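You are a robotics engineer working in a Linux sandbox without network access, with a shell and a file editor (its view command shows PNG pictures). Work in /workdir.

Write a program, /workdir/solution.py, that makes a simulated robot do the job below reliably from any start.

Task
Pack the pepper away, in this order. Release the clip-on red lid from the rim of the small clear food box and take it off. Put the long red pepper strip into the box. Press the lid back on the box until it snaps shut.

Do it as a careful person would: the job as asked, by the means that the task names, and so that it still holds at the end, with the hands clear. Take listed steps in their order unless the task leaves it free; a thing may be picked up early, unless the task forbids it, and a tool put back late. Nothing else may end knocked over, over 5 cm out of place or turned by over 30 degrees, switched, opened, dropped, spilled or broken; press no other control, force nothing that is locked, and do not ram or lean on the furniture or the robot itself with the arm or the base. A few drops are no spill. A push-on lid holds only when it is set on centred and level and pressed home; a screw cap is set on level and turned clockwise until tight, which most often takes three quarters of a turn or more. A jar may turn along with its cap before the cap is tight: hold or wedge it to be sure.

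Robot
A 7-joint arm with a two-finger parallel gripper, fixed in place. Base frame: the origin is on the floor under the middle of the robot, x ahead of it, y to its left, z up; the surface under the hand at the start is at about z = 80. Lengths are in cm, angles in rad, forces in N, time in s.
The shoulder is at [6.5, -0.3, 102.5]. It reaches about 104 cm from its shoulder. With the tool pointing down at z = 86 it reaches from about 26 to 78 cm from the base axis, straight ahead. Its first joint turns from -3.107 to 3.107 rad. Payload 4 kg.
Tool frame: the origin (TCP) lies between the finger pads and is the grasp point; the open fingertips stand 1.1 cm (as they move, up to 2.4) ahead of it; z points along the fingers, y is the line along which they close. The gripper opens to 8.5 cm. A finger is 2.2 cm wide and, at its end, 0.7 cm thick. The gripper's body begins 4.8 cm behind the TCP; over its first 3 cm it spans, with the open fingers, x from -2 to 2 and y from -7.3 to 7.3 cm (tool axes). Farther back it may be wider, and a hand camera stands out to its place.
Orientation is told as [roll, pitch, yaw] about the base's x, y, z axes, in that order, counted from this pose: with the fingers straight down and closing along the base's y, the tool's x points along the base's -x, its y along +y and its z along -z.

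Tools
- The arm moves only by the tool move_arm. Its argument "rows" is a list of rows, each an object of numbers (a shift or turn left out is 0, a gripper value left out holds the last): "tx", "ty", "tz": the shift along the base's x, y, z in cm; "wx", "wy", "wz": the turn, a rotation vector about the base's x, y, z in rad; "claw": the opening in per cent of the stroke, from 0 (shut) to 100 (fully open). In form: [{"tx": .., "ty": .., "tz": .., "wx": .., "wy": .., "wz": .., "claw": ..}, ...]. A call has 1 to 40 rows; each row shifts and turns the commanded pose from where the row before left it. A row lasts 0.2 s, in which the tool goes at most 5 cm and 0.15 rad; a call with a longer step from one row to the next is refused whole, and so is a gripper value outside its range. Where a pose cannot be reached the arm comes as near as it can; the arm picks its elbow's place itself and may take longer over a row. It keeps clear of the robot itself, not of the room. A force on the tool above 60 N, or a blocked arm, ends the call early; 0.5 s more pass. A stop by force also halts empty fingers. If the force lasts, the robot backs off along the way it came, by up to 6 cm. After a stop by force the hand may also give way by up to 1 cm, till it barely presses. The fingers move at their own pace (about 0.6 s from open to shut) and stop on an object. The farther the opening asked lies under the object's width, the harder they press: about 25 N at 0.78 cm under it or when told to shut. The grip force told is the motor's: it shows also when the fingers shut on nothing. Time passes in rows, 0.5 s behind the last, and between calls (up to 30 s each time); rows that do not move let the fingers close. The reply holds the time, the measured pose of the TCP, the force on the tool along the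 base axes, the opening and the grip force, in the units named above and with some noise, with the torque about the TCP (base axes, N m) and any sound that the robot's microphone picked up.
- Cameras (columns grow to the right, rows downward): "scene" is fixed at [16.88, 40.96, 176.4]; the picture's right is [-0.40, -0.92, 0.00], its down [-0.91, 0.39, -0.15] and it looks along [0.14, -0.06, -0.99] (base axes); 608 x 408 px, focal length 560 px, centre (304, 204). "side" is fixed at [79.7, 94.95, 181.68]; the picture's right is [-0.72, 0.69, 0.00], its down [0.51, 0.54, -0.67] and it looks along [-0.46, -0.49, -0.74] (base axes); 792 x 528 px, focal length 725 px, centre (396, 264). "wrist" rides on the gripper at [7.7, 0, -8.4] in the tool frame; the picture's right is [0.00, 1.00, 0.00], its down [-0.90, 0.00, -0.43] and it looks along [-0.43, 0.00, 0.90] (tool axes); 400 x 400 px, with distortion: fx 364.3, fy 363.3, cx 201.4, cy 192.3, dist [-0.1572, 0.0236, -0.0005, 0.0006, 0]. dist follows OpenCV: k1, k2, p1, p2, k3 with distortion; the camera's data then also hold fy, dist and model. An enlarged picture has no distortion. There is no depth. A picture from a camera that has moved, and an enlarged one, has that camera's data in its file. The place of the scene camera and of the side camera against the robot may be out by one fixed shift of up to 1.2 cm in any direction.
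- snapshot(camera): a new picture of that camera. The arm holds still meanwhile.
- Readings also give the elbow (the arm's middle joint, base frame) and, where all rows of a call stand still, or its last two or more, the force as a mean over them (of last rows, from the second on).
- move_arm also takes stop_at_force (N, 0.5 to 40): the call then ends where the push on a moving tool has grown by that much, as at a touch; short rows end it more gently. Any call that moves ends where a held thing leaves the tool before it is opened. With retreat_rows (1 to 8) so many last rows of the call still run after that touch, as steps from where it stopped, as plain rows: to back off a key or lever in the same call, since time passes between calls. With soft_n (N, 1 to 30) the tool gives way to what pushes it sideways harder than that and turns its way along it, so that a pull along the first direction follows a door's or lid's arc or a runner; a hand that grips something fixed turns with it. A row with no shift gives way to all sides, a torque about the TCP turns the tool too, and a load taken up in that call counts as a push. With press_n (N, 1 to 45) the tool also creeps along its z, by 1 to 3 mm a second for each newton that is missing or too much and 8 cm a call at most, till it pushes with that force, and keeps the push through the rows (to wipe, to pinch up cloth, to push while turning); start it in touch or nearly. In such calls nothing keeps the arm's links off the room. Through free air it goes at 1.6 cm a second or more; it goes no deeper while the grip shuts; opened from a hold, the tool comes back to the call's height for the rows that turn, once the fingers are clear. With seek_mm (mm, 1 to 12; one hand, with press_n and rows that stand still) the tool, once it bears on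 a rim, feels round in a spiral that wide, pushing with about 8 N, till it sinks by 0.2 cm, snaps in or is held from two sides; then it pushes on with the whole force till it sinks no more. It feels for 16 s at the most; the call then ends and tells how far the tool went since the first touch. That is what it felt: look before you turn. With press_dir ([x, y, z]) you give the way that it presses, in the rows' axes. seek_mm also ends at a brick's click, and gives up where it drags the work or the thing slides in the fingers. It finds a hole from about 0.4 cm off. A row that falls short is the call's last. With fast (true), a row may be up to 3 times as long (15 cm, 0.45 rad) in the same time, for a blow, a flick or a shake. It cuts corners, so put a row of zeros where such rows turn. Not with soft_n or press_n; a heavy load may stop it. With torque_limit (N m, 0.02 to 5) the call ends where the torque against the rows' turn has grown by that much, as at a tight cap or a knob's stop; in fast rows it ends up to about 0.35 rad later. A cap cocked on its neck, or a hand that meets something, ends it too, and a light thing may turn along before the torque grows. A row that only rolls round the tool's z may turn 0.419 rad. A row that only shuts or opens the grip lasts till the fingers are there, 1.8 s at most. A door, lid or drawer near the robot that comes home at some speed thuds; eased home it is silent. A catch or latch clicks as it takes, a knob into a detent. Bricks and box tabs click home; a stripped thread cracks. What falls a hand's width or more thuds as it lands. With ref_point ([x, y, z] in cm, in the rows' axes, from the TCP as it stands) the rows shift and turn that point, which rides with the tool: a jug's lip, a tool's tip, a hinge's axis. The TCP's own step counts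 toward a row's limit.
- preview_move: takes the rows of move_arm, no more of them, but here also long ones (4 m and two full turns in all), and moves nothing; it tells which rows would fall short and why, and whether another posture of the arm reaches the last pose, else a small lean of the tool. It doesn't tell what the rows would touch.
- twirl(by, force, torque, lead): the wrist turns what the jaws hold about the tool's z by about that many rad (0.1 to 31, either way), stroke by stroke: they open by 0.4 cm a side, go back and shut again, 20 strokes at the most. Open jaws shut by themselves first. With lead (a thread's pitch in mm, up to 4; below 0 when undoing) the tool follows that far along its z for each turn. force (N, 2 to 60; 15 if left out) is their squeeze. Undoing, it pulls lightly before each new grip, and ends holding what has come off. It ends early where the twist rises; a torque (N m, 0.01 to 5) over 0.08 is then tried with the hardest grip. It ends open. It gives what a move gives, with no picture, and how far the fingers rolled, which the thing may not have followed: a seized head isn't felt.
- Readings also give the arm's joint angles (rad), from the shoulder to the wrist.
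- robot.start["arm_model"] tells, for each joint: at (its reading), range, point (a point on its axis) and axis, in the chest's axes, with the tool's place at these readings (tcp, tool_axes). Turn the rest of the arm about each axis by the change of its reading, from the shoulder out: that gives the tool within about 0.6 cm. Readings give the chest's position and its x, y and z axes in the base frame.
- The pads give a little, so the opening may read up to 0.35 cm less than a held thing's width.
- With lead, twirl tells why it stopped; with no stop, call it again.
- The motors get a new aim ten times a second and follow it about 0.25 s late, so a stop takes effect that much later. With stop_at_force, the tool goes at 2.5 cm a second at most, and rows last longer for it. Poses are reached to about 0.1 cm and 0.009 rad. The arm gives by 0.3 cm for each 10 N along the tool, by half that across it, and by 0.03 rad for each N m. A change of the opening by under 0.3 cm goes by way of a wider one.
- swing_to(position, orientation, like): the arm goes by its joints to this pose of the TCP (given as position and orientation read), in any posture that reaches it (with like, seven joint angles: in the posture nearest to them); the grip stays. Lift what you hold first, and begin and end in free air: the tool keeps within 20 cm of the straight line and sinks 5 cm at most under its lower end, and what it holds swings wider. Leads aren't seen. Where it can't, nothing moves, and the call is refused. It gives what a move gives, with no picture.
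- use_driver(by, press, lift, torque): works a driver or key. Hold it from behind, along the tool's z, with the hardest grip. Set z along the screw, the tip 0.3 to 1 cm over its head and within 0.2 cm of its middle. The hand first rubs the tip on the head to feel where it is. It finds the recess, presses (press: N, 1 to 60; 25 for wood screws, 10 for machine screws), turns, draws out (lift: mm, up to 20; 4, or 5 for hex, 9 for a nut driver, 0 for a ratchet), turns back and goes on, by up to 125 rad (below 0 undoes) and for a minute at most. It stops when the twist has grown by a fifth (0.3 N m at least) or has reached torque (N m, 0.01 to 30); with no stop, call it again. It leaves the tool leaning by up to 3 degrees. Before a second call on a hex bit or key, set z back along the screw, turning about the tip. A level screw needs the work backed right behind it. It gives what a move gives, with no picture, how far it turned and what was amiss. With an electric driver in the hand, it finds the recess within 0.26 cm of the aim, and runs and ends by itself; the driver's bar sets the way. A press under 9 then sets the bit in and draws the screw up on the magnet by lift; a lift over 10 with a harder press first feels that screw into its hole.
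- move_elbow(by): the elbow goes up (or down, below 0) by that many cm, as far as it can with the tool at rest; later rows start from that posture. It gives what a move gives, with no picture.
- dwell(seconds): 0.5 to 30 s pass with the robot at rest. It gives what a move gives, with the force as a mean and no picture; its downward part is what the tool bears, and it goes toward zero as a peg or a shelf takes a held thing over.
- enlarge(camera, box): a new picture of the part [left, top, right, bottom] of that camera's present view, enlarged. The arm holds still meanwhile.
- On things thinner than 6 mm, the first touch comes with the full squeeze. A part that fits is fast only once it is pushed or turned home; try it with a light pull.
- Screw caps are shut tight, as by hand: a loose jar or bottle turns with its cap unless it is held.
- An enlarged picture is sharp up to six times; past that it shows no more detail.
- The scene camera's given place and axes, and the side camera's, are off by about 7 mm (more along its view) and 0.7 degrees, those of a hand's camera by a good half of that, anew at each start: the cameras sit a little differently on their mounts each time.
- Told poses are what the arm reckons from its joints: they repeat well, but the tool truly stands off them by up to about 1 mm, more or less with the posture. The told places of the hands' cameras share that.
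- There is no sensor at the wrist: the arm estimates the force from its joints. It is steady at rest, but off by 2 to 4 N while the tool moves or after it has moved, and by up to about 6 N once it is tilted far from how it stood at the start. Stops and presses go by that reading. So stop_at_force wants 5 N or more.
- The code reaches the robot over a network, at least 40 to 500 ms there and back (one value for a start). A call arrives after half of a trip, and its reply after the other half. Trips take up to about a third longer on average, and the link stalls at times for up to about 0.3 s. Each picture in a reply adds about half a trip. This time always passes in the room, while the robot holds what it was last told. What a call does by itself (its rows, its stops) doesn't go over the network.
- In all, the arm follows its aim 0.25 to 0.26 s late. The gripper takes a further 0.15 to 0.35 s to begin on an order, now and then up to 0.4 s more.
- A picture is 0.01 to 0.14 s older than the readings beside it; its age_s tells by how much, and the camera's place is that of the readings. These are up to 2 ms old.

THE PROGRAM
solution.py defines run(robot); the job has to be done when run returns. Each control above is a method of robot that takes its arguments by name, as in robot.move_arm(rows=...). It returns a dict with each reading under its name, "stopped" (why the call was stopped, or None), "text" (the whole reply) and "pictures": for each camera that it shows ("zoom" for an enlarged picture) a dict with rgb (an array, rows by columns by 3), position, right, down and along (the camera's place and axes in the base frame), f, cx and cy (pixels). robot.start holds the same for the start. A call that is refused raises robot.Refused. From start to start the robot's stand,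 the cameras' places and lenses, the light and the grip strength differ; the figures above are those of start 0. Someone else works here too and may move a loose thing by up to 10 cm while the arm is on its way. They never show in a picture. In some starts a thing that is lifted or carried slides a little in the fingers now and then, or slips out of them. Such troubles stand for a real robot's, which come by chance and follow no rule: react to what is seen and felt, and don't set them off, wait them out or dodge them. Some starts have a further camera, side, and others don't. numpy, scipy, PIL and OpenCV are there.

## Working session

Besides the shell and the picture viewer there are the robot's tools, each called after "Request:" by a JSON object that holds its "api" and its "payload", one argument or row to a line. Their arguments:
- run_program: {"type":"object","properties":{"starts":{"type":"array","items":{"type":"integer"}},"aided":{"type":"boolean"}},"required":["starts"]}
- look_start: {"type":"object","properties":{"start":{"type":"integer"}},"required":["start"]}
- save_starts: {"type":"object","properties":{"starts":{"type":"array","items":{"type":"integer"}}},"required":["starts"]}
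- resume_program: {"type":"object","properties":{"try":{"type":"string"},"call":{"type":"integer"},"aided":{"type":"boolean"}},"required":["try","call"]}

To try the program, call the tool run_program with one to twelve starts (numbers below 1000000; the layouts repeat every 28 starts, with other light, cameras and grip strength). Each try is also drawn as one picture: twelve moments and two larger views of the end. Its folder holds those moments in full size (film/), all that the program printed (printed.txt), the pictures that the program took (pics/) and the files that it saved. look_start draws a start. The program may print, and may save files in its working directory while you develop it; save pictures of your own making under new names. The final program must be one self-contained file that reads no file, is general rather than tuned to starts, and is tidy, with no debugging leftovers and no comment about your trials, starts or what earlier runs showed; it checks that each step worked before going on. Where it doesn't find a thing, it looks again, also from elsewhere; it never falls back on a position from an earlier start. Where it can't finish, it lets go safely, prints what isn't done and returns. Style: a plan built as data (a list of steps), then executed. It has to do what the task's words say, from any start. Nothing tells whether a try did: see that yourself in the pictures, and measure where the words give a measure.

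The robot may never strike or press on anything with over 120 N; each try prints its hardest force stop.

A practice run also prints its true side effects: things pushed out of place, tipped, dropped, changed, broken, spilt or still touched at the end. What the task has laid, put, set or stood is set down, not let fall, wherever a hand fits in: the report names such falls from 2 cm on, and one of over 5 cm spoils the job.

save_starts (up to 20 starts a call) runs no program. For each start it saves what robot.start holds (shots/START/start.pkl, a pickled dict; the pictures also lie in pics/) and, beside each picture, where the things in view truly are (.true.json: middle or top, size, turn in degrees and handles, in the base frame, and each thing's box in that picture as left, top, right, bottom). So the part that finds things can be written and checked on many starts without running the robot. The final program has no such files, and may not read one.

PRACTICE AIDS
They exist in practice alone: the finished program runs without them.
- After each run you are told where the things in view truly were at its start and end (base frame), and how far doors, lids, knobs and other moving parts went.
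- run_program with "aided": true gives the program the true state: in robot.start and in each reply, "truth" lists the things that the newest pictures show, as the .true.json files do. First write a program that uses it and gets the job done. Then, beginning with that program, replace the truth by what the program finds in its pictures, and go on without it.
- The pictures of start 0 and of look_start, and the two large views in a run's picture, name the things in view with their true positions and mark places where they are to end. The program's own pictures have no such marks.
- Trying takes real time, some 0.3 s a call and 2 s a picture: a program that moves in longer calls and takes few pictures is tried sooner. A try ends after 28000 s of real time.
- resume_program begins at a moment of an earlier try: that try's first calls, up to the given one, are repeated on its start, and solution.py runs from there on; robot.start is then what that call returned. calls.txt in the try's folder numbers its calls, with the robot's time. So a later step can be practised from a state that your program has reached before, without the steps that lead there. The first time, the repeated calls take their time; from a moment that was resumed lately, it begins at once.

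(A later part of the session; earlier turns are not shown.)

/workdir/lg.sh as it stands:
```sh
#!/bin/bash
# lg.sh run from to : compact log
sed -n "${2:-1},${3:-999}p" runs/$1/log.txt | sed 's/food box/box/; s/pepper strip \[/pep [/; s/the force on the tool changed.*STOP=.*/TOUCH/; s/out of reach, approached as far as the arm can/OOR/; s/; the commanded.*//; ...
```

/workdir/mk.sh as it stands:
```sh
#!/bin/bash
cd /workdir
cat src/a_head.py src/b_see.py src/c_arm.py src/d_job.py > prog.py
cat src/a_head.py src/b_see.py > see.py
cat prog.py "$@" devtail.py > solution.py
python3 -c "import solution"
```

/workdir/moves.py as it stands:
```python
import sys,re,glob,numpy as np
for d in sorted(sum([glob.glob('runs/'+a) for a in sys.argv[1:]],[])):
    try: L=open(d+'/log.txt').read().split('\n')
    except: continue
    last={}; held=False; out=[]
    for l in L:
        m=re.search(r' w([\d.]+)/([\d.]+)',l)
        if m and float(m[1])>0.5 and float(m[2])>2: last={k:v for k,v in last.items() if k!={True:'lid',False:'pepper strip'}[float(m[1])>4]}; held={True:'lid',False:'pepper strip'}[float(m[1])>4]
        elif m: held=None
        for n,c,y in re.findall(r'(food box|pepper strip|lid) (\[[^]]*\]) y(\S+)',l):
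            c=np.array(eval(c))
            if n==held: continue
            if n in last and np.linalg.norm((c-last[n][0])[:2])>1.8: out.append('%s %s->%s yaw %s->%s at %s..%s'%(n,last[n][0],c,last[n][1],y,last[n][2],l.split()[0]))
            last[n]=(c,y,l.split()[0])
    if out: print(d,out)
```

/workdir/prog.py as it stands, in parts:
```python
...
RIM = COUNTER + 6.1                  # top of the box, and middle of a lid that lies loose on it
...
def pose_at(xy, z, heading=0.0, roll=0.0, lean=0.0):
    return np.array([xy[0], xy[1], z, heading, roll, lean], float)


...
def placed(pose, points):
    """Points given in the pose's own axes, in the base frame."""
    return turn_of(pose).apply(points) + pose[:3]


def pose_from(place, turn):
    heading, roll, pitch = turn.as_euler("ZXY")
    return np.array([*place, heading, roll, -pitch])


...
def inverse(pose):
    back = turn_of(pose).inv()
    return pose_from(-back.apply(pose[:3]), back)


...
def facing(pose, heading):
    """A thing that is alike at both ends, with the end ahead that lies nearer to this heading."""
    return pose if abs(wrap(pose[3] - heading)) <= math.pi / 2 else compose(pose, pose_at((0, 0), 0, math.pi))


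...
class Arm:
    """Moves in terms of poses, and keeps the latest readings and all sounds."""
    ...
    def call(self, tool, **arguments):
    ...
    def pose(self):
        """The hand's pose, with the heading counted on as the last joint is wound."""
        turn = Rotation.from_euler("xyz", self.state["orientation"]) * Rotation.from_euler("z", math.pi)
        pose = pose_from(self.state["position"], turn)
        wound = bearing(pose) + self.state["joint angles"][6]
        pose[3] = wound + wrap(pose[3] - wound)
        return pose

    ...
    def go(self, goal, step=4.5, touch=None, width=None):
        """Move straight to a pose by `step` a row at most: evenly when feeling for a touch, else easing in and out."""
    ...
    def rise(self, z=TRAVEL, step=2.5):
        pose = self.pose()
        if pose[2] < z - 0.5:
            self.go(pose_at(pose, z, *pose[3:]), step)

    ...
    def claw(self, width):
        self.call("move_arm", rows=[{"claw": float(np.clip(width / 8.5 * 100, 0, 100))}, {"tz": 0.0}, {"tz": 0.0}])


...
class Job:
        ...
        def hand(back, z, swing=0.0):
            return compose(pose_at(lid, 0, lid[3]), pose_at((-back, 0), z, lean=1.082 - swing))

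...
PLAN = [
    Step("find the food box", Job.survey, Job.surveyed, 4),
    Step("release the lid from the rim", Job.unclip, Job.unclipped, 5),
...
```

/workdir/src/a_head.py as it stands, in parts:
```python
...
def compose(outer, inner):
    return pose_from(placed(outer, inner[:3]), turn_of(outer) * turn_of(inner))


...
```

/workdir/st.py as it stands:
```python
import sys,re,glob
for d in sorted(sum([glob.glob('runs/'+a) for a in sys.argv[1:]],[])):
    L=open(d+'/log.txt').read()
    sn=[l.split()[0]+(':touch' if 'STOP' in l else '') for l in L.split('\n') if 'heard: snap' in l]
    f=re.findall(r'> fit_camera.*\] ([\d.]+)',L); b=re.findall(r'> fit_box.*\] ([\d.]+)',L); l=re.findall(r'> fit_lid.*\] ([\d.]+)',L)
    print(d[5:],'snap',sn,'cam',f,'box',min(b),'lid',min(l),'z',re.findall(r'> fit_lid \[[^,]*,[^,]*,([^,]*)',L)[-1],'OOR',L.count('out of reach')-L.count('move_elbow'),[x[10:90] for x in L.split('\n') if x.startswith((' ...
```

```bash
cd /workdir && python3 st.py '039*' | cut -c1-120; grep -B7 "lid catches" runs/039_start126/log.txt | sed 's/food box/box/; s/| pepper strip [^|]*//; s/; the commanded.*//; s/, /,/g; s/ j\[[^]]*\]//; s/ t=[0-9]*//' | cut -c1-220; cat > t_seat.py <<'E'
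import sys,re,glob,numpy as np
from prog import *
for d in sorted(sum([glob.glob('runs/'+a) for a in sys.argv[1:]],[])):
    L=open(d+'/log.txt').read().split('\n')
    for i,l in enumerate(L):
        if ' n32 ' in l and 'seen_' in L[i-1] and 'food box' in L[i-2]:
            T={m[0]:(np.array(eval(m[1])),float(m[2])) for m in re.findall(r'(food box|lid) (\[[^]]*\]) y(\S+)',L[i-2])}
            m=re.search(r' p(\[[^]]*\]) o(\[[^]]*\])',L[i-3]); hand=pose_from(eval(m[1]),Rotation.from_euler('xyz',eval(m[2]))*Rotation.from_euler('z',math.pi))
            box=facing(pose_at(T['food box'][0],RIM,math.radians(T['food box'][1])),hand[3])
            h=placed(inverse(box),hand[:3]); q=placed(inverse(box),T['lid'][0])
            m=re.search(r' p(\[[^]]*\])',l); e=placed(inverse(box),eval(m[1]))
            print(d[5:],'hand x %.2f lid x %.2f y %.2f'%(h[0],q[0],q[1]),'end',np.round(e,2),'CATCH '+re.search(r'row \d+',l)[0] if 'STOP' in l else '','CROOKED' if any('lid_is_on False' in x for x in L[i:i+14]) else '')
E
python3 t_seat.py '031*' '034*' '038*' '039*' | sort -k4 -n | awk '{printf "%s;  ", $0; if (NR%2==0) print ""}' | sed 's/_start/_/g; s/hand x/h/g; s/lid x/l/g; s/  */ /g'
```

```text
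039_start102 snap ['#109'] cam ['0.97'] box 0.42 lid 1.00 z  85.83 OOR 0 []
039_start115 snap ['#104'] cam ['0.96'] box 0.36 lid 0.98 z  85.89 OOR 0 []
039_start120 snap ['#103'] cam ['0.95'] box 0.46 lid 0.98 z  85.84 OOR 0 []
039_start122 snap ['#102'] cam ['0.95'] box 0.44 lid 1.00 z  85.84 OOR 0 []
039_start124 snap ['#107'] cam ['0.95'] box 0.49 lid 0.98 z  85.82 OOR 0 []
039_start125 snap ['#104'] cam ['0.94'] box 0.48 lid 0.95 z  85.86 OOR 0 []
039_start126 snap ['#137'] cam ['0.94'] box 0.45 lid 0.96 z  85.84 OOR 0 ['set the lid on the box: the lid catches on it
039_start127 snap ['#104'] cam ['0.97'] box 0.37 lid 1.00 z  85.86 OOR 0 []
  #89 wrist box [15.3,54.1,83.0] y-45.0 t0 | lid [15.3,54.1,91.2] y-45.0 t7
    > seen_flap [0.57,-0.01,-1.19,-0.0,-0.0,0.0]
  #90 n5 p[21.18,46.95,90.59] o[0.25,-0.0,-0.79] F[0,0,0] w5.0/21.4  
  #91 wrist box [15.3,54.1,83.0] y-45.0 t0 | lid [14.8,53.5,90.0] y-45.0 t14
    > seen_flap [0.56,-0.03,-1.22,-0.0,-0.0,0.01]
  #92 n32 p[22.12,48.04,87.3] o[0.02,0.01,-0.79] F[1,0,1] w5.0/21.5 stopped in row 32: the force on the tool changed by as much as was asked
  #93 dwell p[22.09,47.99,87.18] o[0.01,0.0,-0.79] F[0,0,0] w5.0/22.3  
Trying to set the lid on the box: the lid catches on its way onto the rim
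031_1 h -10.18 l -1.06 y -0.49 end [-10.08 0.8 0.85] CROOKED; 038_115 h -9.49 l -0.20 y -0.80 end [-9.48 0.62 0.37] CROOKED; 
031_9 h -9.47 l -0.35 y -0.49 end [-9.66 0.48 0.78] CROOKED; 034_104 h -9.39 l -0.06 y -0.64 end [-9.24 0.74 0.89] ; 
038_115 h -9.39 l -0.10 y -0.80 end [-9.41 0.63 0.39] ; 034_108 h -9.37 l -0.06 y -0.50 end [-9.31 0.8 0.66] ; 
038_120 h -9.36 l -0.07 y -0.64 end [-9.29 0.65 1.65] ; 038_115 h -9.35 l -0.10 y -0.80 end [-9.38 0.75 0.5 ] CROOKED; 
039_124 h -9.34 l 0.07 y 0.78 end [-9.31 -0.73 0.76] ; 034_102 h -9.33 l -0.07 y -0.78 end [-9.28 0.76 1.5 ] ; 
031_5 h -9.32 l -0.08 y -0.78 end [-9.42 0.7 0.53] CROOKED; 031_6 h -9.29 l -0.00 y -0.71 end [-9.16 0.72 0.83] ; 
038_114 h -9.28 l 0.00 y -0.57 end [-9.34 0.94 0.72] ; 031_9 h -9.27 l -0.03 y -0.56 end [-9.23 0.92 0.86] ; 
034_107 h -9.27 l -0.09 y -0.60 end [-9.17 0.91 0.8 ] ; 038_117 h -9.27 l -0.00 y -0.71 end [-9.17 0.86 0.81] ; 
039_127 h -9.27 l 0.00 y 0.60 end [-9.31 -0.82 0.76] ; 038_123 h -9.25 l -0.10 y -0.70 end [-9.22 0.77 0.75] ; 
039_102 h -9.25 l 0.08 y 0.64 end [-9.28 -0.9 0.68] ; 031_7 h -9.24 l -0.01 y -0.60 end [-9.27 0.74 0.85] ; 
034_105 h -9.24 l -0.10 y -0.60 end [-9.14 1.05 0.75] ; 034_101 h -9.23 l 0.00 y -0.71 end [-9.19 0.67 0.82] ; 
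039_115 h -9.22 l -0.09 y 0.70 end [-9.16 -0.72 0.67] ; 031_0 h -9.21 l -0.00 y -0.71 end [-9.18 0.76 0.74] ; 
031_10 h -9.21 l -0.07 y -0.64 end [-9.17 0.74 0.89] ; 031_2 h -9.21 l -0.07 y -0.64 end [-9.11 0.8 0.77] ; 
034_109 h -9.21 l -0.11 y -0.70 end [-9. 0.72 0.9 ] ; 034_110 h -9.21 l -0.07 y -0.64 end [-9.23 0.7 0.81] ; 
038_118 h -9.21 l 0.07 y -0.49 end [-9.22 0.64 0.74] ; 039_126 h -9.21 l -0.07 y 0.78 end [-9.11 -0.54 1.2 ] CATCH row 32 ; 
031_11 h -9.19 l -0.10 y -0.70 end [-9.09 0.88 0.75] ; 038_119 h -9.19 l -0.10 y -0.60 end [-9.27 0.88 0.89] ; 
031_1 h -9.16 l 0.01 y -0.71 end [-9.07 0.65 0.88] ; 031_3 h -9.16 l 0.00 y -0.70 end [-9.13 0.69 0.81] ; 
038_116 h -9.15 l 0.00 y -0.57 end [-9.12 1.02 0.85] ; 038_121 h -9.14 l -0.00 y -0.57 end [-9.01 0.78 0.82] ; 
039_125 h -9.14 l 0.14 y 0.85 end [-9.26 -0.7 0.76] ; 039_126 h -9.14 l 0.00 y -0.85 end [-8.99 0.74 0.81] ; 
034_106 h -9.13 l -0.00 y -0.71 end [-9.1 0.78 0.79] ; 038_122 h -9.13 l 0.01 y -0.57 end [-9.12 0.82 0.84] ; 
038_122 h -9.13 l 0.08 y -0.64 end [-9.02 -0.84 2.61] CATCH row 11 ; 034_103 h -9.12 l 0.00 y -0.60 end [-9.04 0.84 0.74] ; 
031_5 h -9.11 l 0.05 y -0.64 end [-9.03 0.75 0.84] ; 031_8 h -9.11 l 0.01 y -0.57 end [-9.17 1.03 0.83] ; 
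038_113 h -9.10 l -0.00 y -0.57 end [-9.09 0.83 0.74] ; 031_3 h -9.09 l -0.10 y -1.90 end [-9.02 -0.96 1.7 ] CATCH row 25 ; 
034_111 h -9.09 l 0.09 y -0.80 end [-8.98 0.72 0.79] ; 031_2 h -9.07 l 0.06 y 0.78 end [-9.09 0.38 2.73] CATCH row 10 ; 
031_4 h -9.06 l -0.01 y -0.71 end [-9.01 0.62 0.78] ; 034_100 h -9.06 l -0.00 y -0.71 end [-9.13 0.6 0.85] ; 
038_112 h -9.06 l -0.01 y -0.57 end [-9.1 0.8 0.83] ; 039_120 h -9.06 l 0.00 y 0.57 end [-9.11 -0.82 0.66] ; 
039_122 h -9.03 l 0.06 y 0.64 end [-9.06 -0.5 0.78] ; 031_7 h -8.89 l 0.10 y 8.40 end [-9.13 7.55 1.57] CATCH row 27 ; 
031_4 h -8.88 l 0.13 y -0.71 end [-8.87 -2.2 2.32] CATCH row 12 ; 031_8 h -8.64 l 0.43 y -0.56 end [-8.72 -0.58 2.8 ] CATCH row 10 ; 
031_0 h -8.18 l 0.99 y -0.71 end [-8.35 -0.81 2.92] CATCH row 10 ; 031_5 h -5.68 l 3.11 y 2.40 end [-5.93 0.33 1.86] CATCH row 24 ; 
```

```bash
cd /workdir && python3 moves.py '0[0-2]*' '030*' '034*' '038*' '039*' | cut -c1-260 | grep -v "^runs/0[01]" | head -20; grep -l "left the tool" runs/0{29,30,34,38,39}*/log.txt; sed -n 1,8p runs/039_start120/log.txt | cut -c1-170
```

```text
runs/027_start2 ['food box [15.2 54.1 83. ]->[ 6.6 57.  83. ] yaw -46.0->-62.0 at #56..#59']
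runs/028_start14 ['food box [15.2 54.  83. ]->[ 3.3 65.5 83. ] yaw -45.0->-43.0 at #76..#78', 'pepper strip [15.2 53.7 81.2]->[ 3.4 65.1 81.2] yaw -49.0->-47.0 at #76..#78']
runs/029_start2/log.txt
runs/029_start7/log.txt
runs/030_start24/log.txt
runs/030_start25/log.txt
runs/034_start106/log.txt
runs/034_start109/log.txt
runs/038_start115/log.txt
    > surveyed False
    == find the food box
REFUSED swing_to it found no way there; nothing moved
  #1 t=1 move_elbow p[-3.37, 37.47, 112.17] o[0.0, 0.0, 0.0] F[0, 0, 0] w8.53/0.0 j[1.5, 0.2, -0.4, 1.4, 0.1, 1.5, 1.3] out of reach, approached as far as the arm can: ro
  #2 t=4 n13 p[20.06, 47.41, 100.39] o[-0.0, 0.44, -0.78] F[-1, 0, -2] w8.53/0.1 j[0.9, 0.4, -0.1, 1.6, -0.4, 1.1, 1.5]  
  #3 wrist food box [19.1, 50.2, 83.0] y-45.0 t0 | pepper strip [50.9, 45.3, 81.2] y-45.0 t1 | lid [19.1, 50.2, 85.9] y-45.0 t0
    > fit_lid [18.96, 50.43, 84.94, 2.36, 0.01, 0.01] 1.00
  #4 t=6 n3 p[21.21, 48.15, 95.9] o[0.0, 0.45, -0.78] F[-1, 0, -3] w8.53/0.0 j[0.9, 0.5, -0.1, 1.6, -0.5, 1.0, 1.6]  
```

```bash
cd /workdir && for r in 034_start106 034_start109; do grep -B2 -A2 "left the tool" runs/$r/log.txt | sed 's/, /,/g; s/ j\[[^]]*\]//' | cut -c1-210; echo; done; ./lg.sh 027_start2 70 92 150 | sed 's/ j\[[^]]*\]//'
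```

```text
  #63 t=118 n3 p[47.89,48.28,83.07] o[0.0,0.3,-0.71] F[0,0,1] w2.6/0.1  
  #64 t=119 n3 p[47.9,48.28,83.08] o[0.0,0.3,-0.71] F[0,-1,0] w2.27/30.3  
  #65 t=120 n3 p[47.9,48.28,83.08] o[0.0,0.3,-0.71] F[0,-1,0] w2.33/9.1 stopped in row 3: the held thing left the tool; the commanded pose is now the measured one STOP=stopped in row 3: the held thing left th
  #66 t=122 n5 p[47.9,48.26,85.13] o[0.0,0.3,-0.71] F[0,-3,0] w2.33/12.3  
  #67 t=124 n7 p[47.89,48.28,92.07] o[0.0,0.3,-0.71] F[1,-1,-2] w2.33/12.1  

  #62 t=126 n3 p[63.1,0.25,83.18] o[-0.01,0.3,-1.5] F[0,0,0] w2.89/0.1  
  #63 t=128 n3 p[63.1,0.25,83.18] o[-0.01,0.3,-1.5] F[0,0,0] w2.58/0.1  
  #64 t=130 n3 p[63.1,0.24,83.19] o[-0.01,0.3,-1.5] F[0,-1,0] w2.36/2.2 stopped in row 3: the held thing left the tool; the commanded pose is now the measured one STOP=stopped in row 3: the held thing left th
  #65 t=131 n3 p[63.1,0.24,83.19] o[-0.01,0.3,-1.5] F[-1,0,0] w2.28/12.9  
  #66 t=133 n5 p[63.06,0.23,85.17] o[-0.01,0.3,-1.5] F[0,-1,-1] w2.28/13.0  

  #61 t=102 n8 p[15.22,54.08,94.58] o[0.0,0.0,-0.8] F[1,1,-1] w2.94/0.1 
  #62 t=104 n7 p[17.51,51.83,100.15] o[0.0,0.44,-0.8] F[1,0,2] w8.51/0.1 
  #63 wrist box [6.5,57.0,83.0] y-63.0 t0 | pep [47.7,47.5,81.2] y-34.0 t26 | lid [29.7,38.9,81.8] y-45.0 t0
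  #64 t=110 n27 p[12.0,53.29,100.11] o[-0.0,0.44,-2.88] F[0,0,0] w8.51/0.0 
  #65 wrist box [6.5,57.0,83.0] y-63.0 t0 | pep [47.7,47.5,81.2] y-34.0 t26 | lid [29.7,38.9,81.8] y-45.0 t0
  #66 scene box [6.5,57.0,83.0] y-63.0 t0 | pep [47.7,47.5,81.2] y-34.0 t26 | lid [29.7,38.9,81.8] y-45.0 t0
  #67 t=116 n27 p[32.14,36.68,96.26] o[0.0,0.45,-0.8] F[-1,0,3] w8.51/0.2 
  #68 wrist box [6.5,57.0,83.0] y-63.0 t0 | pep [47.7,47.5,81.2] y-34.0 t26 | lid [29.7,38.9,81.8] y-45.0 t0
LID {'xy': [29.698,38.936],'yaw': 2.342,'length': 17.618,'width': 10.125,'radius': 3.088,'error': 0.008,'heading': 2.342,'z': 81.8}
  #69 t=118 n6 p[37.17,31.29,87.82] o[0.0,0.0,-0.8] F[1,-1,2] w5.79/0.1 
  #70 t=121 n11 p[36.96,31.31,82.27] o[0.0,0.0,-0.8] F[1,0,2] w5.79/0.0 
  #71 t=123 n7 p[36.07,32.39,82.36] o[-0.01,-0.0,-0.8] F[1,-1,0] w5.79/0.1 
  #72 t=125 n1 p[36.07,32.38,82.37] o[-0.01,-0.0,-0.8] F[2,-1,1] w4.99/27.8 
HOLD (np.float64(9.142092437161564),np.float64(0.5700000000000074))
  #73 wrist box [6.5,57.0,83.0] y-63.0 t0 | pep [47.7,47.5,81.2] y-34.0 t26 | lid [29.6,38.9,81.8] y-46.0 t0
  #74 t=127 n7 p[36.06,32.38,90.56] o[0.0,-0.0,-0.8] F[1,1,-1] w4.99/28.1 
  #75 wrist box [6.5,57.0,83.0] y-63.0 t0 | pep [47.7,47.5,81.2] y-34.0 t26 | lid [29.6,38.9,90.0] y-46.0 t0
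  #76 t=130 n12 p[22.12,48.21,90.61] o[-0.25,0.0,-0.8] F[1,0,0] w4.99/27.4 
  #77 wrist box [6.5,57.0,83.0] y-63.0 t0 | pep [47.7,47.5,81.2] y-34.0 t26 | lid [15.6,54.6,90.1] y-45.0 t14
  #78 scene box [6.5,57.0,83.0] y-63.0 t0 | pep [47.7,47.5,81.2] y-34.0 t26 | lid [15.6,54.6,90.1] y-45.0 t14
  #79 t=133 n11 p[22.19,48.09,88.0] o[-0.25,0.0,-0.8] F[0,1,4] w4.99/27.6 
  #80 t=138 n21 p[20.97,47.01,86.9] o[0.0,0.01,-0.8] F[2,2,4] w4.99/27.8 
  #81 wrist box [5.9,56.4,83.0] y-62.0 t0 | pep [47.7,47.5,81.2] y-34.0 t26 | lid [14.6,53.5,87.1] y-46.0 t5
```

```bash
cd /workdir && cat > t_pg.py <<'E'
import sys,re,glob
rows=[]
for d in sorted(sum([glob.glob('runs/'+a) for a in sys.argv[1:]],[])):
    L=open(d+'/log.txt').read()
    full=max(float(b) for a,b in re.findall(r' w([\d.]+)/([\d.]+)',L))
    for part in L.split('> pepper_grip')[1:]:
        s=[(float(a),float(b)) for a,b in re.findall(r' w([\d.]+)/([\d.]+)',part.split('fit_box')[0])]
        s=[x for x in s if x[0]<2.7][:5]
        if s: rows.append((max(b for a,b in s),d[5:],full,s))
rows.sort(reverse=True)
for r in rows[:8]: print(r)
print(len(rows),[r[0] for r in rows[::8]])
E
python3 t_pg.py '029*' '030*' '031*' '032*' '033*' '034*' '038*' '039*'; grep -l -i "crack\|broke" runs/*/printed.txt runs/*/log.txt 2>/dev/null | head; grep -h "heard:" runs/0{29,3}*/log.txt | sed 's/.*heard: //; s/ .*//' | sort | uniq -c
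```

```text
(34.6, '031_start8', 40.4, [(2.57, 0.1), (2.23, 34.6), (2.33, 9.6), (2.29, 14.2), (2.29, 14.3)])
(31.5, '032_start6', 36.3, [(2.61, 0.0), (2.28, 31.5), (2.31, 10.4), (2.31, 13.9), (2.31, 13.4)])
(30.3, '034_start106', 34.2, [(2.6, 0.1), (2.27, 30.3), (2.33, 9.1), (2.33, 12.3), (2.33, 12.1)])
(24.8, '031_start2', 28.4, [(2.59, 0.0), (2.3, 24.8), (2.37, 9.6), (2.3, 13.5), (2.3, 13.2)])
(24.4, '029_start2', 28.1, [(2.59, 0.0), (2.27, 24.4), (2.4, 3.0), (2.4, 2.6), (2.4, 3.0)])
(22.2, '032_start11', 26.2, [(2.58, 0.1), (2.28, 22.2), (2.32, 7.8), (2.32, 9.7), (2.32, 9.8)])
(20.6, '031_start7', 43.3, [(2.55, 0.0), (2.4, 5.9), (2.31, 20.6), (2.31, 20.4), (2.31, 20.1)])
(20.0, '038_start115', 45.4, [(2.56, 0.1), (2.39, 4.4), (2.32, 19.9), (2.32, 19.8), (2.32, 20.0)])
103 [34.6, 20.0, 17.6, 15.9, 15.2, 14.7, 13.3, 12.5, 11.9, 11.2, 10.3, 9.2, 5.8]
     84 pop
     76 snap
      2 thud
```

```bash
cd /workdir && grep -hE " w(2\.[0-9]+|1\.[0-9]+)/(2[5-9]|[3-6][0-9])\.[0-9]" -H runs/0[0-2]*/log.txt runs/0[0-2]*/printed.txt 2>/dev/null | awk -F: '{print $1}' | uniq -c | head -20; grep -B5 -A2 "w2.23/34.6" runs/031_start8/log.txt | sed 's/ j\[[^]]*\]//' | cut -c1-150;  grep -h -B1 -A1 thud runs/0{29,3}*/log.txt | sed 's/ j\[[^]]*\]//' | cut -c1-150
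```

```text
  #57 t=103 n11 p[51.36, 44.75, 84.03] o[0.0, 0.3, -0.71] F[0, -1, 2] w4.15/0.1  
  #58 t=106 n15 p[51.37, 44.72, 82.82] o[0.0, 0.3, -0.71] F[0, -1, 3] w4.15/0.1 stopped in row 13: the force on the tool changed by as much as was ask
  #59 t=108 n3 p[51.29, 44.77, 83.08] o[0.0, 0.3, -0.71] F[1, -1, 2] w4.15/0.1  
  #60 t=109 n3 p[51.29, 44.77, 83.08] o[0.0, 0.3, -0.72] F[1, -1, 2] w2.88/0.1  
  #61 t=110 n3 p[51.29, 44.77, 83.08] o[0.0, 0.3, -0.72] F[1, -1, 1] w2.57/0.1  
  #62 t=112 n3 p[51.29, 44.77, 83.1] o[0.0, 0.3, -0.72] F[1, -1, 2] w2.23/34.6  
  #63 t=113 n3 p[51.29, 44.77, 83.1] o[0.0, 0.3, -0.72] F[0, -1, 1] w2.33/9.6 stopped in row 3: the held thing left the tool; the commanded pose is no
  #64 t=114 n5 p[51.32, 44.75, 85.11] o[0.0, 0.3, -0.72] F[-1, -2, 1] w2.29/14.2  
    > fit_lid [25.49, 31.91, 86.73, 2.12, -0.76, 0.28] 0.61
  #73 t=133 n12 p[29.47, 23.16, 94.91] o[0.61, 0.27, -0.78] F[2, -1, -1] w5.82/0.0 out of reach, approached as far as the arm can: row 8 (row 8: joint
  #74 t=134 n4 p[29.56, 23.14, 94.92] o[0.61, 0.27, -0.78] F[0, -1, 0] w5.89/0.1 out of reach, approached as far as the arm can: row 1 (row 1: joint 4
--
  #68 t=128 n18 p[63.41, 0.37, 92.58] o[-0.46, 0.27, -1.7] F[0, 0, 1] w2.38/11.3 out of reach, approached as far as the arm can: row 2 (row 2: joint 6
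  #69 t=129 n3 p[63.39, 0.34, 92.69] o[-0.45, 0.27, -1.7] F[-1, 2, 1] w2.84/0.0 heard: thud 
  #70 t=131 n3 p[63.23, 0.38, 93.49] o[-0.45, 0.27, -1.7] F[-1, 1, 1] w2.84/0.0  
```

```bash
cd /workdir && grep -A9 "> pepper_grip" runs/039_start115/log.txt | sed 's/ j\[[^]]*\]//' | cut -c1-110; cat > x_sq.py <<'E'


def run(robot):
    arm = Arm(robot)
    for w in (2.58, 2.26, 1.94, 1.62, 1.3, 0.98, 0.66, 0.0):
        arm.claw(w); arm.call("dwell", seconds=1.0)
        r = arm.call("snapshot", camera="wrist")
        print(w, [(t['name'], t.get('size')) for t in r['truth'] if 'pepper' in t['name']])
E
./mk.sh x_sq.py
```

```text
    > pepper_grip [62.98, 0.25, 82.59, 1.64, 0.0, 0.3]
  #57 t=105 n23 p[62.93, 0.35, 88.63] o[0.0, 0.3, -1.5] F[2, -1, -1] w4.25/0.0  
  #58 wrist food box [44.0, 27.3, 83.0] y-89.0 t0 | pepper strip [63.1, 1.0, 81.2] y-90.0 t1 | lid [41.4, 4.8,
  #59 t=108 n11 p[62.96, 0.19, 84.11] o[0.0, 0.3, -1.49] F[0, 0, 0] w4.25/0.1  
  #60 t=111 n15 p[62.96, 0.19, 82.84] o[0.0, 0.3, -1.49] F[1, -2, -2] w4.25/0.0 stopped in row 13: the force o
  #61 t=112 n3 p[62.98, 0.3, 83.11] o[-0.01, 0.3, -1.5] F[1, -3, -2] w4.25/0.1  
  #62 t=114 n3 p[62.98, 0.29, 83.11] o[-0.01, 0.31, -1.5] F[1, -1, -3] w2.95/0.1  
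  #63 t=115 n3 p[62.98, 0.29, 83.12] o[-0.01, 0.31, -1.5] F[1, 0, -2] w2.56/0.0  
  #64 t=117 n3 p[62.98, 0.29, 83.12] o[-0.01, 0.31, -1.5] F[1, -1, -3] w2.39/4.0  
  #65 t=119 n3 p[63.0, 0.26, 83.14] o[-0.01, 0.31, -1.5] F[1, -1, -1] w2.32/18.2  
```

Request:
{"api": "resume_program", "payload": {
  "try": "039_start115",
  "call": 62,
  "aided": true
}}

```text
start 115: the program ran to its end; ended at 140 s after 24 calls; force stops 0; side effects: pepper is still touched; picture: runs/040_start115/film.png
truly, at the start (base frame, cm): food box middle [44.0, 27.0, 83.0], turned -90.0 degrees; pepper strip middle [63.1, 1.0, 81.2], turned -90.0 degrees; lid middle [44.0, 27.0, 85.9], turned -90.0 degrees
truly, at the end (base frame, cm): food box middle [44.0, 27.3, 83.0], turned -89.0 degrees; pepper strip middle [63.0, 1.0, 81.2], turned -89.0 degrees; chopping board middle [68.0, -4.9, 80.2], turned -90.0 degrees; carrot piece middle [63.0, -11.0, 81.8], turned -90.0 degrees; lid middle [41.4, 4.8, 81.8], turned -90.0 degrees; mince cup middle [65.7, 23.4, 83.8], turned -72.0 degrees; minced chicken middle [63.4, 25.2, 82.0]; chicken morsel middle [66.7, 28.2, 82.1]; starch cup middle [78.8, 23.6, 83.8], turned -99.0 degrees; kitchen timer dial middle [57.5, -32.5, 84.8], turned to 0.0 degrees (shut 0.0, open 355.0); utensil tray middle [99.8, 0.9, 80.8], turned -90.0 degrees; carrot piece middle [92.1, 27.2, 83.5], turned -81.0 degrees; shiitake half middle [94.3, 26.5, 85.2], turned 30.0 degrees; shiitake mushroom middle [96.1, 25.0, 82.3], turned -1.0 degrees; stove knob middle [70.3, 42.0, 84.0], turned to 0.0 degrees (shut 0.0, open 170.0); vegetable cup middle [94.7, 27.2, 83.8], turned -111.0 degrees
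truly, parts that move: stove knob turns from 0 (shut) to 170 (open) degrees: 0 at the start, 0 to 0 on the way, 0 at the end; gas can lever slides from 0 (shut) to 24 (open) mm: 0 at the start, 0 to 0 on the way, 0 at the end; utensil drawer slides from 0 (shut) to 330 (open) mm: 0 at the start, 0 to 0 on the way, 0 at the end; gas can cover turns from 0 (shut) to 108 (open) degrees: -0 at the start, -0 to -0 on the way, -0 at the end; cutlery drawer slides from 0 (shut) to 330 (open) mm: 0 at the start, 0 to 0 on the way, 0 at the end; kitchen timer dial turns from 0 (shut) to 355 (open) degrees: 0 at the start, 0 to 0 on the way, 0 at the end
2.58 [('pepper strip', [7.4, 2.5, 1.6])]
2.26 [('pepper strip', [7.4, 2.5, 1.6])]
1.94 [('pepper strip', [7.4, 2.5, 1.6])]
1.62 [('pepper strip', [7.4, 2.5, 1.6])]
1.3 [('pepper strip', [7.4, 2.5, 1.6])]
0.98 [('pepper strip', [7.4, 2.5, 1.6])]
0.66 [('pepper strip', [7.4, 2.5, 1.6])]
0.0 [('pepper strip', [7.4, 2.5, 1.6])]
```

```bash
cd /workdir && r=$(ls runs | tail -1); grep -v "wrist" runs/$r/log.txt | sed 's/ j\[[^]]*\]//; s/ p\[.*F\[/ F[/' | cut -c1-130
```

```text
  #1 t=115 n3 F[1, 0, -2] w2.56/0.0  
  #2 t=117 dwell F[1, -1, -3] w2.56/0.1  
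2.58 [('pepper strip', [7.4, 2.5, 1.6])]
  #4 t=118 n3 F[1, -1, -3] w2.39/4.1  
  #5 t=120 dwell F[1, -1, -3] w2.39/4.0  
2.26 [('pepper strip', [7.4, 2.5, 1.6])]
  #7 t=122 n3 F[1, 0, -1] w2.32/18.1  
  #8 t=124 dwell F[1, 1, 0] w2.32/18.2  
1.94 [('pepper strip', [7.4, 2.5, 1.6])]
  #10 t=126 n3 F[1, 0, -2] w2.23/25.9  
  #11 t=127 dwell F[0, 0, -2] w2.23/25.7  
1.62 [('pepper strip', [7.4, 2.5, 1.6])]
  #13 t=129 n3 F[1, -1, -2] w2.09/37.0  
  #14 t=131 dwell F[1, -1, -2] w2.09/37.2  
1.3 [('pepper strip', [7.4, 2.5, 1.6])]
  #16 t=132 n3 F[1, -1, -1] w2.09/37.6  
  #17 t=134 dwell F[1, -1, -2] w2.09/37.0  
0.98 [('pepper strip', [7.4, 2.5, 1.6])]
  #19 t=135 n3 F[1, -1, -1] w2.09/36.8  
  #20 t=137 dwell F[1, -1, -1] w2.09/37.4  
0.66 [('pepper strip', [7.4, 2.5, 1.6])]
  #22 t=138 n3 F[1, -1, -1] w2.09/36.9  
  #23 t=140 dwell F[2, -1, -1] w2.09/37.5  
0.0 [('pepper strip', [7.4, 2.5, 1.6])]
```

```bash
cd /workdir && for d in runs/0{29,3}*; do grep -oE " w(4\.9|5\.0)[0-9]*/[0-9.]+" $d/log.txt | cut -d/ -f2 | sort -n | tail -1; done | sort -n | awk '{a[NR]=$1} END{print NR, a[1], a[int(NR/4)], a[int(NR/2)], a[int(3*NR/4)], a[NR-5], a[NR-2],a[NR]}'; ls runs | head -30 | tr '\n' ' '; grep -rhiE "crack|crush|brok" runs/0[0-2]*/{log,printed}.txt 2>/dev/null | cut -c1-200 | head -5; grep -n -iE "crush|break|brok" old/* *.py 2>/dev/null | grep -v "^solution\|^prog\|  break" | head
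```

```text
85 22.1 26.6 34.1 40.4 43.2 45.0 45.4
003_start3 003_start4 004_start3 005_start3 006_start3 007_start3 008_start3 009_start3 010_start3 011_start3 012_start3 013_start3 014_start3 015_start3 016_start3 017_start3 018_start3 019_start3 020_start3 021_start3 022_start3 023_start3 024_start3 025_start3 026_start3 027_start0 027_start1 027_start2 027_start39 028_start10 old/e13.py:10:        if r['gripper_force']>8: break
t_lid.py:13:    if k>3: break
```

```bash
cd /workdir && cat > x_sq.py <<'E'


def run(robot):
    arm = Arm(robot)
    arm.claw(4.2); arm.claw(0); arm.call("dwell", seconds=2.0)
    arm.go(arm.pose() + [0, 0, 1, 0, 0, 0], 1); arm.go(arm.pose() - [0, 0, 1, 0, 0, 0], 1)
    arm.claw(4.2); arm.rise()
    r = arm.call("snapshot", camera="wrist")
    print([(t['name'], t.get('size')) for t in r['truth'] if 'pepper' in t['name']])
E
./mk.sh x_sq.py; grep -hE "[ w](1\.[0-9]+|2\.[0-9]+)[/ ]+(3[0-9]|4[0-9])\.[0-9]" -H runs/0[0-2]*/printed.txt | cut -c1-200 | head -5
```

```text
runs/010_start3/printed.txt:grip t=33.0 p [44.04, 17.27, 86.08] o [-1.227, 0.0, 3.138] F [0.1, -1.5, 3.6] T [-0.03, -0.34, 0.29] w 2.9 40.8  mean force: [0.05, -1.77, 2.74]
runs/010_start3/printed.txt:swing t=35.0 p [44.04, 17.41, 86.25] o [-1.122, 0.002, 3.138] F [-0.6, -0.6, 4.2] T [0.4, -0.09, 0.19] w 2.97 41.0 
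runs/010_start3/printed.txt:swing t=36.9 p [44.06, 17.46, 86.47] o [-0.998, 0.002, 3.137] F [0.1, -2.5, 3.6] T [0.59, -0.14, 0.32] w 2.9 41.5 
runs/010_start3/printed.txt:swing t=38.9 p [44.14, 17.23, 87.08] o [-0.864, 0.005, 3.135] F [-0.2, -7.8, 15.4] T [0.11, 0.19, 0.24] w 2.08 40.4 
runs/010_start3/printed.txt:swing t=40.8 p [44.14, 17.47, 87.42] o [-0.753, 0.005, 3.136] F [-2.6, -6.9, 22.0] T [0.15, 0.21, -0.02] w 1.82 40.5 
```

Request:
{"api": "resume_program", "payload": {
  "try": "039_start115",
  "call": 62,
  "aided": true
}}

```text
start 115: the program ran to its end; ended at 126 s after 8 calls; force stops 0; side effects: pepper broken; picture: runs/041_start115/film.png
truly, at the start (base frame, cm): food box middle [44.0, 27.0, 83.0], turned -90.0 degrees; pepper strip middle [63.1, 1.0, 81.2], turned -90.0 degrees; lid middle [44.0, 27.0, 85.9], turned -90.0 degrees
truly, at the end (base frame, cm): food box middle [44.0, 27.3, 83.0], turned -89.0 degrees; pepper strip middle [62.9, 1.0, 81.2], turned -89.0 degrees; chopping board middle [68.0, -4.9, 80.2], turned -90.0 degrees; carrot piece middle [63.0, -11.0, 81.8], turned -90.0 degrees; lid middle [41.4, 4.8, 81.8], turned -90.0 degrees; mince cup middle [65.7, 23.4, 83.8], turned -72.0 degrees; minced chicken middle [63.4, 25.2, 82.0]; chicken morsel middle [66.7, 28.2, 82.1]; starch cup middle [78.8, 23.6, 83.8], turned -99.0 degrees; utensil tray middle [99.8, 0.9, 80.8], turned -90.0 degrees; carrot piece middle [92.1, 27.2, 83.5], turned -81.0 degrees; shiitake half middle [94.3, 26.5, 85.2], turned 30.0 degrees; shiitake mushroom middle [96.1, 25.0, 82.3], turned -1.0 degrees; stove knob middle [70.3, 42.0, 84.0], turned to 0.0 degrees (shut 0.0, open 170.0); vegetable cup middle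 [94.7, 27.2, 83.8], turned -111.0 degrees
truly, parts that move: kitchen timer dial turns from 0 (shut) to 355 (open) degrees: 0 at the start, 0 to 0 on the way, 0 at the end; stove knob turns from 0 (shut) to 170 (open) degrees: 0 at the start, 0 to 0 on the way, 0 at the end
[('pepper strip', [7.4, 2.5, 1.6])]
```

```bash
cd /workdir && r=$(ls runs | tail -1); grep -v "wrist" runs/$r/log.txt | sed 's/ j\[[^]]*\]//; s/ p\[.*F\[/ F[/' | cut -c1-130
```

```text
  #1 t=115 n3 F[1, -1, -3] w4.25/0.0  
  #2 t=117 n3 F[1, -1, -3] w1.93/44.4  
  #3 t=120 dwell F[2, -1, -3] w1.93/44.0  
  #4 t=121 n3 F[1, 0, -3] w1.93/44.9  
  #5 t=122 n3 F[0, -1, 1] w1.93/44.5  
  #6 t=123 n3 F[1, -1, -1] w4.25/0.1  
  #7 t=126 n8 F[0, -2, -2] w4.25/0.1  
[('pepper strip', [7.4, 2.5, 1.6])]
```

```bash
cd /workdir && cat > x_sq.py <<'E'


def run(robot):
    arm = Arm(robot)
    for k in range(10):
        arm.claw(4.2)
        arm.go(compose(arm.pose(), pose_at((0.5 * (1 if k < 3 else -1 if k < 9 else 1), 0.3 * (-1) ** k), 0)), 0.5)
        arm.claw(2.9); arm.claw(1.95)
    arm.claw(4.2); arm.rise()
E
./mk.sh x_sq.py
```

```text
(no output)
```

Request:
{"api": "resume_program", "payload": {
  "try": "039_start115",
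  "call": 62,
  "aided": true
}}

```text
start 115: the program ran to its end; ended at 180 s after 42 calls; force stops 0; side effects: none; picture: runs/042_start115/film.png
truly, at the start (base frame, cm): food box middle [44.0, 27.0, 83.0], turned -90.0 degrees; pepper strip middle [63.1, 1.0, 81.2], turned -90.0 degrees; lid middle [44.0, 27.0, 85.9], turned -90.0 degrees
truly, at the end (base frame, cm): food box middle [44.0, 27.3, 83.0], turned -89.0 degrees; pepper strip middle [63.9, 1.4, 81.2], turned -91.0 degrees; chopping board middle [68.2, -4.9, 80.2], turned -91.0 degrees; carrot piece middle [63.1, -10.9, 81.8], turned -91.0 degrees; lid middle [41.4, 4.8, 81.8], turned -90.0 degrees; mince cup middle [65.7, 23.4, 83.8], turned -72.0 degrees; minced chicken middle [63.4, 25.2, 82.0]; chicken morsel middle [66.7, 28.2, 82.1]; starch cup middle [78.8, 23.6, 83.8], turned -99.0 degrees; utensil tray middle [99.8, 0.9, 80.8], turned -90.0 degrees; carrot piece middle [92.1, 27.2, 83.5], turned -81.0 degrees; shiitake half middle [94.3, 26.5, 85.2], turned 30.0 degrees; shiitake mushroom middle [96.1, 25.0, 82.3], turned -1.0 degrees; stove knob middle [70.3, 42.0, 84.0], turned to 0.0 degrees (shut 0.0, open 170.0); vegetable cup middle [94.7, 27.2, 83.8], turned -111.0 degrees
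truly, parts that move: kitchen timer dial turns from 0 (shut) to 355 (open) degrees: 0 at the start, 0 to 0 on the way, 0 at the end; stove knob turns from 0 (shut) to 170 (open) degrees: 0 at the start, 0 to 0 on the way, 0 at the end
```

```bash
cd /workdir && r=$(ls runs | tail -1); grep -oE " w[0-9.]+/[0-9.]+" runs/$r/log.txt | grep -v "w4" | tr '\n' ' '
```

```text
 w2.95/0.1  w2.23/11.6  w2.92/0.1  w2.16/7.6  w2.88/0.1  w2.0/0.2  w2.88/0.1  w2.03/2.9  w2.88/0.0  w2.09/4.4  w2.92/0.0  w2.16/7.2  w2.88/0.1  w2.03/1.2  w2.92/0.4  w1.96/0.9  w2.84/0.1  w1.96/0.2  w2.88/0.8  w2.0/0.7 
```

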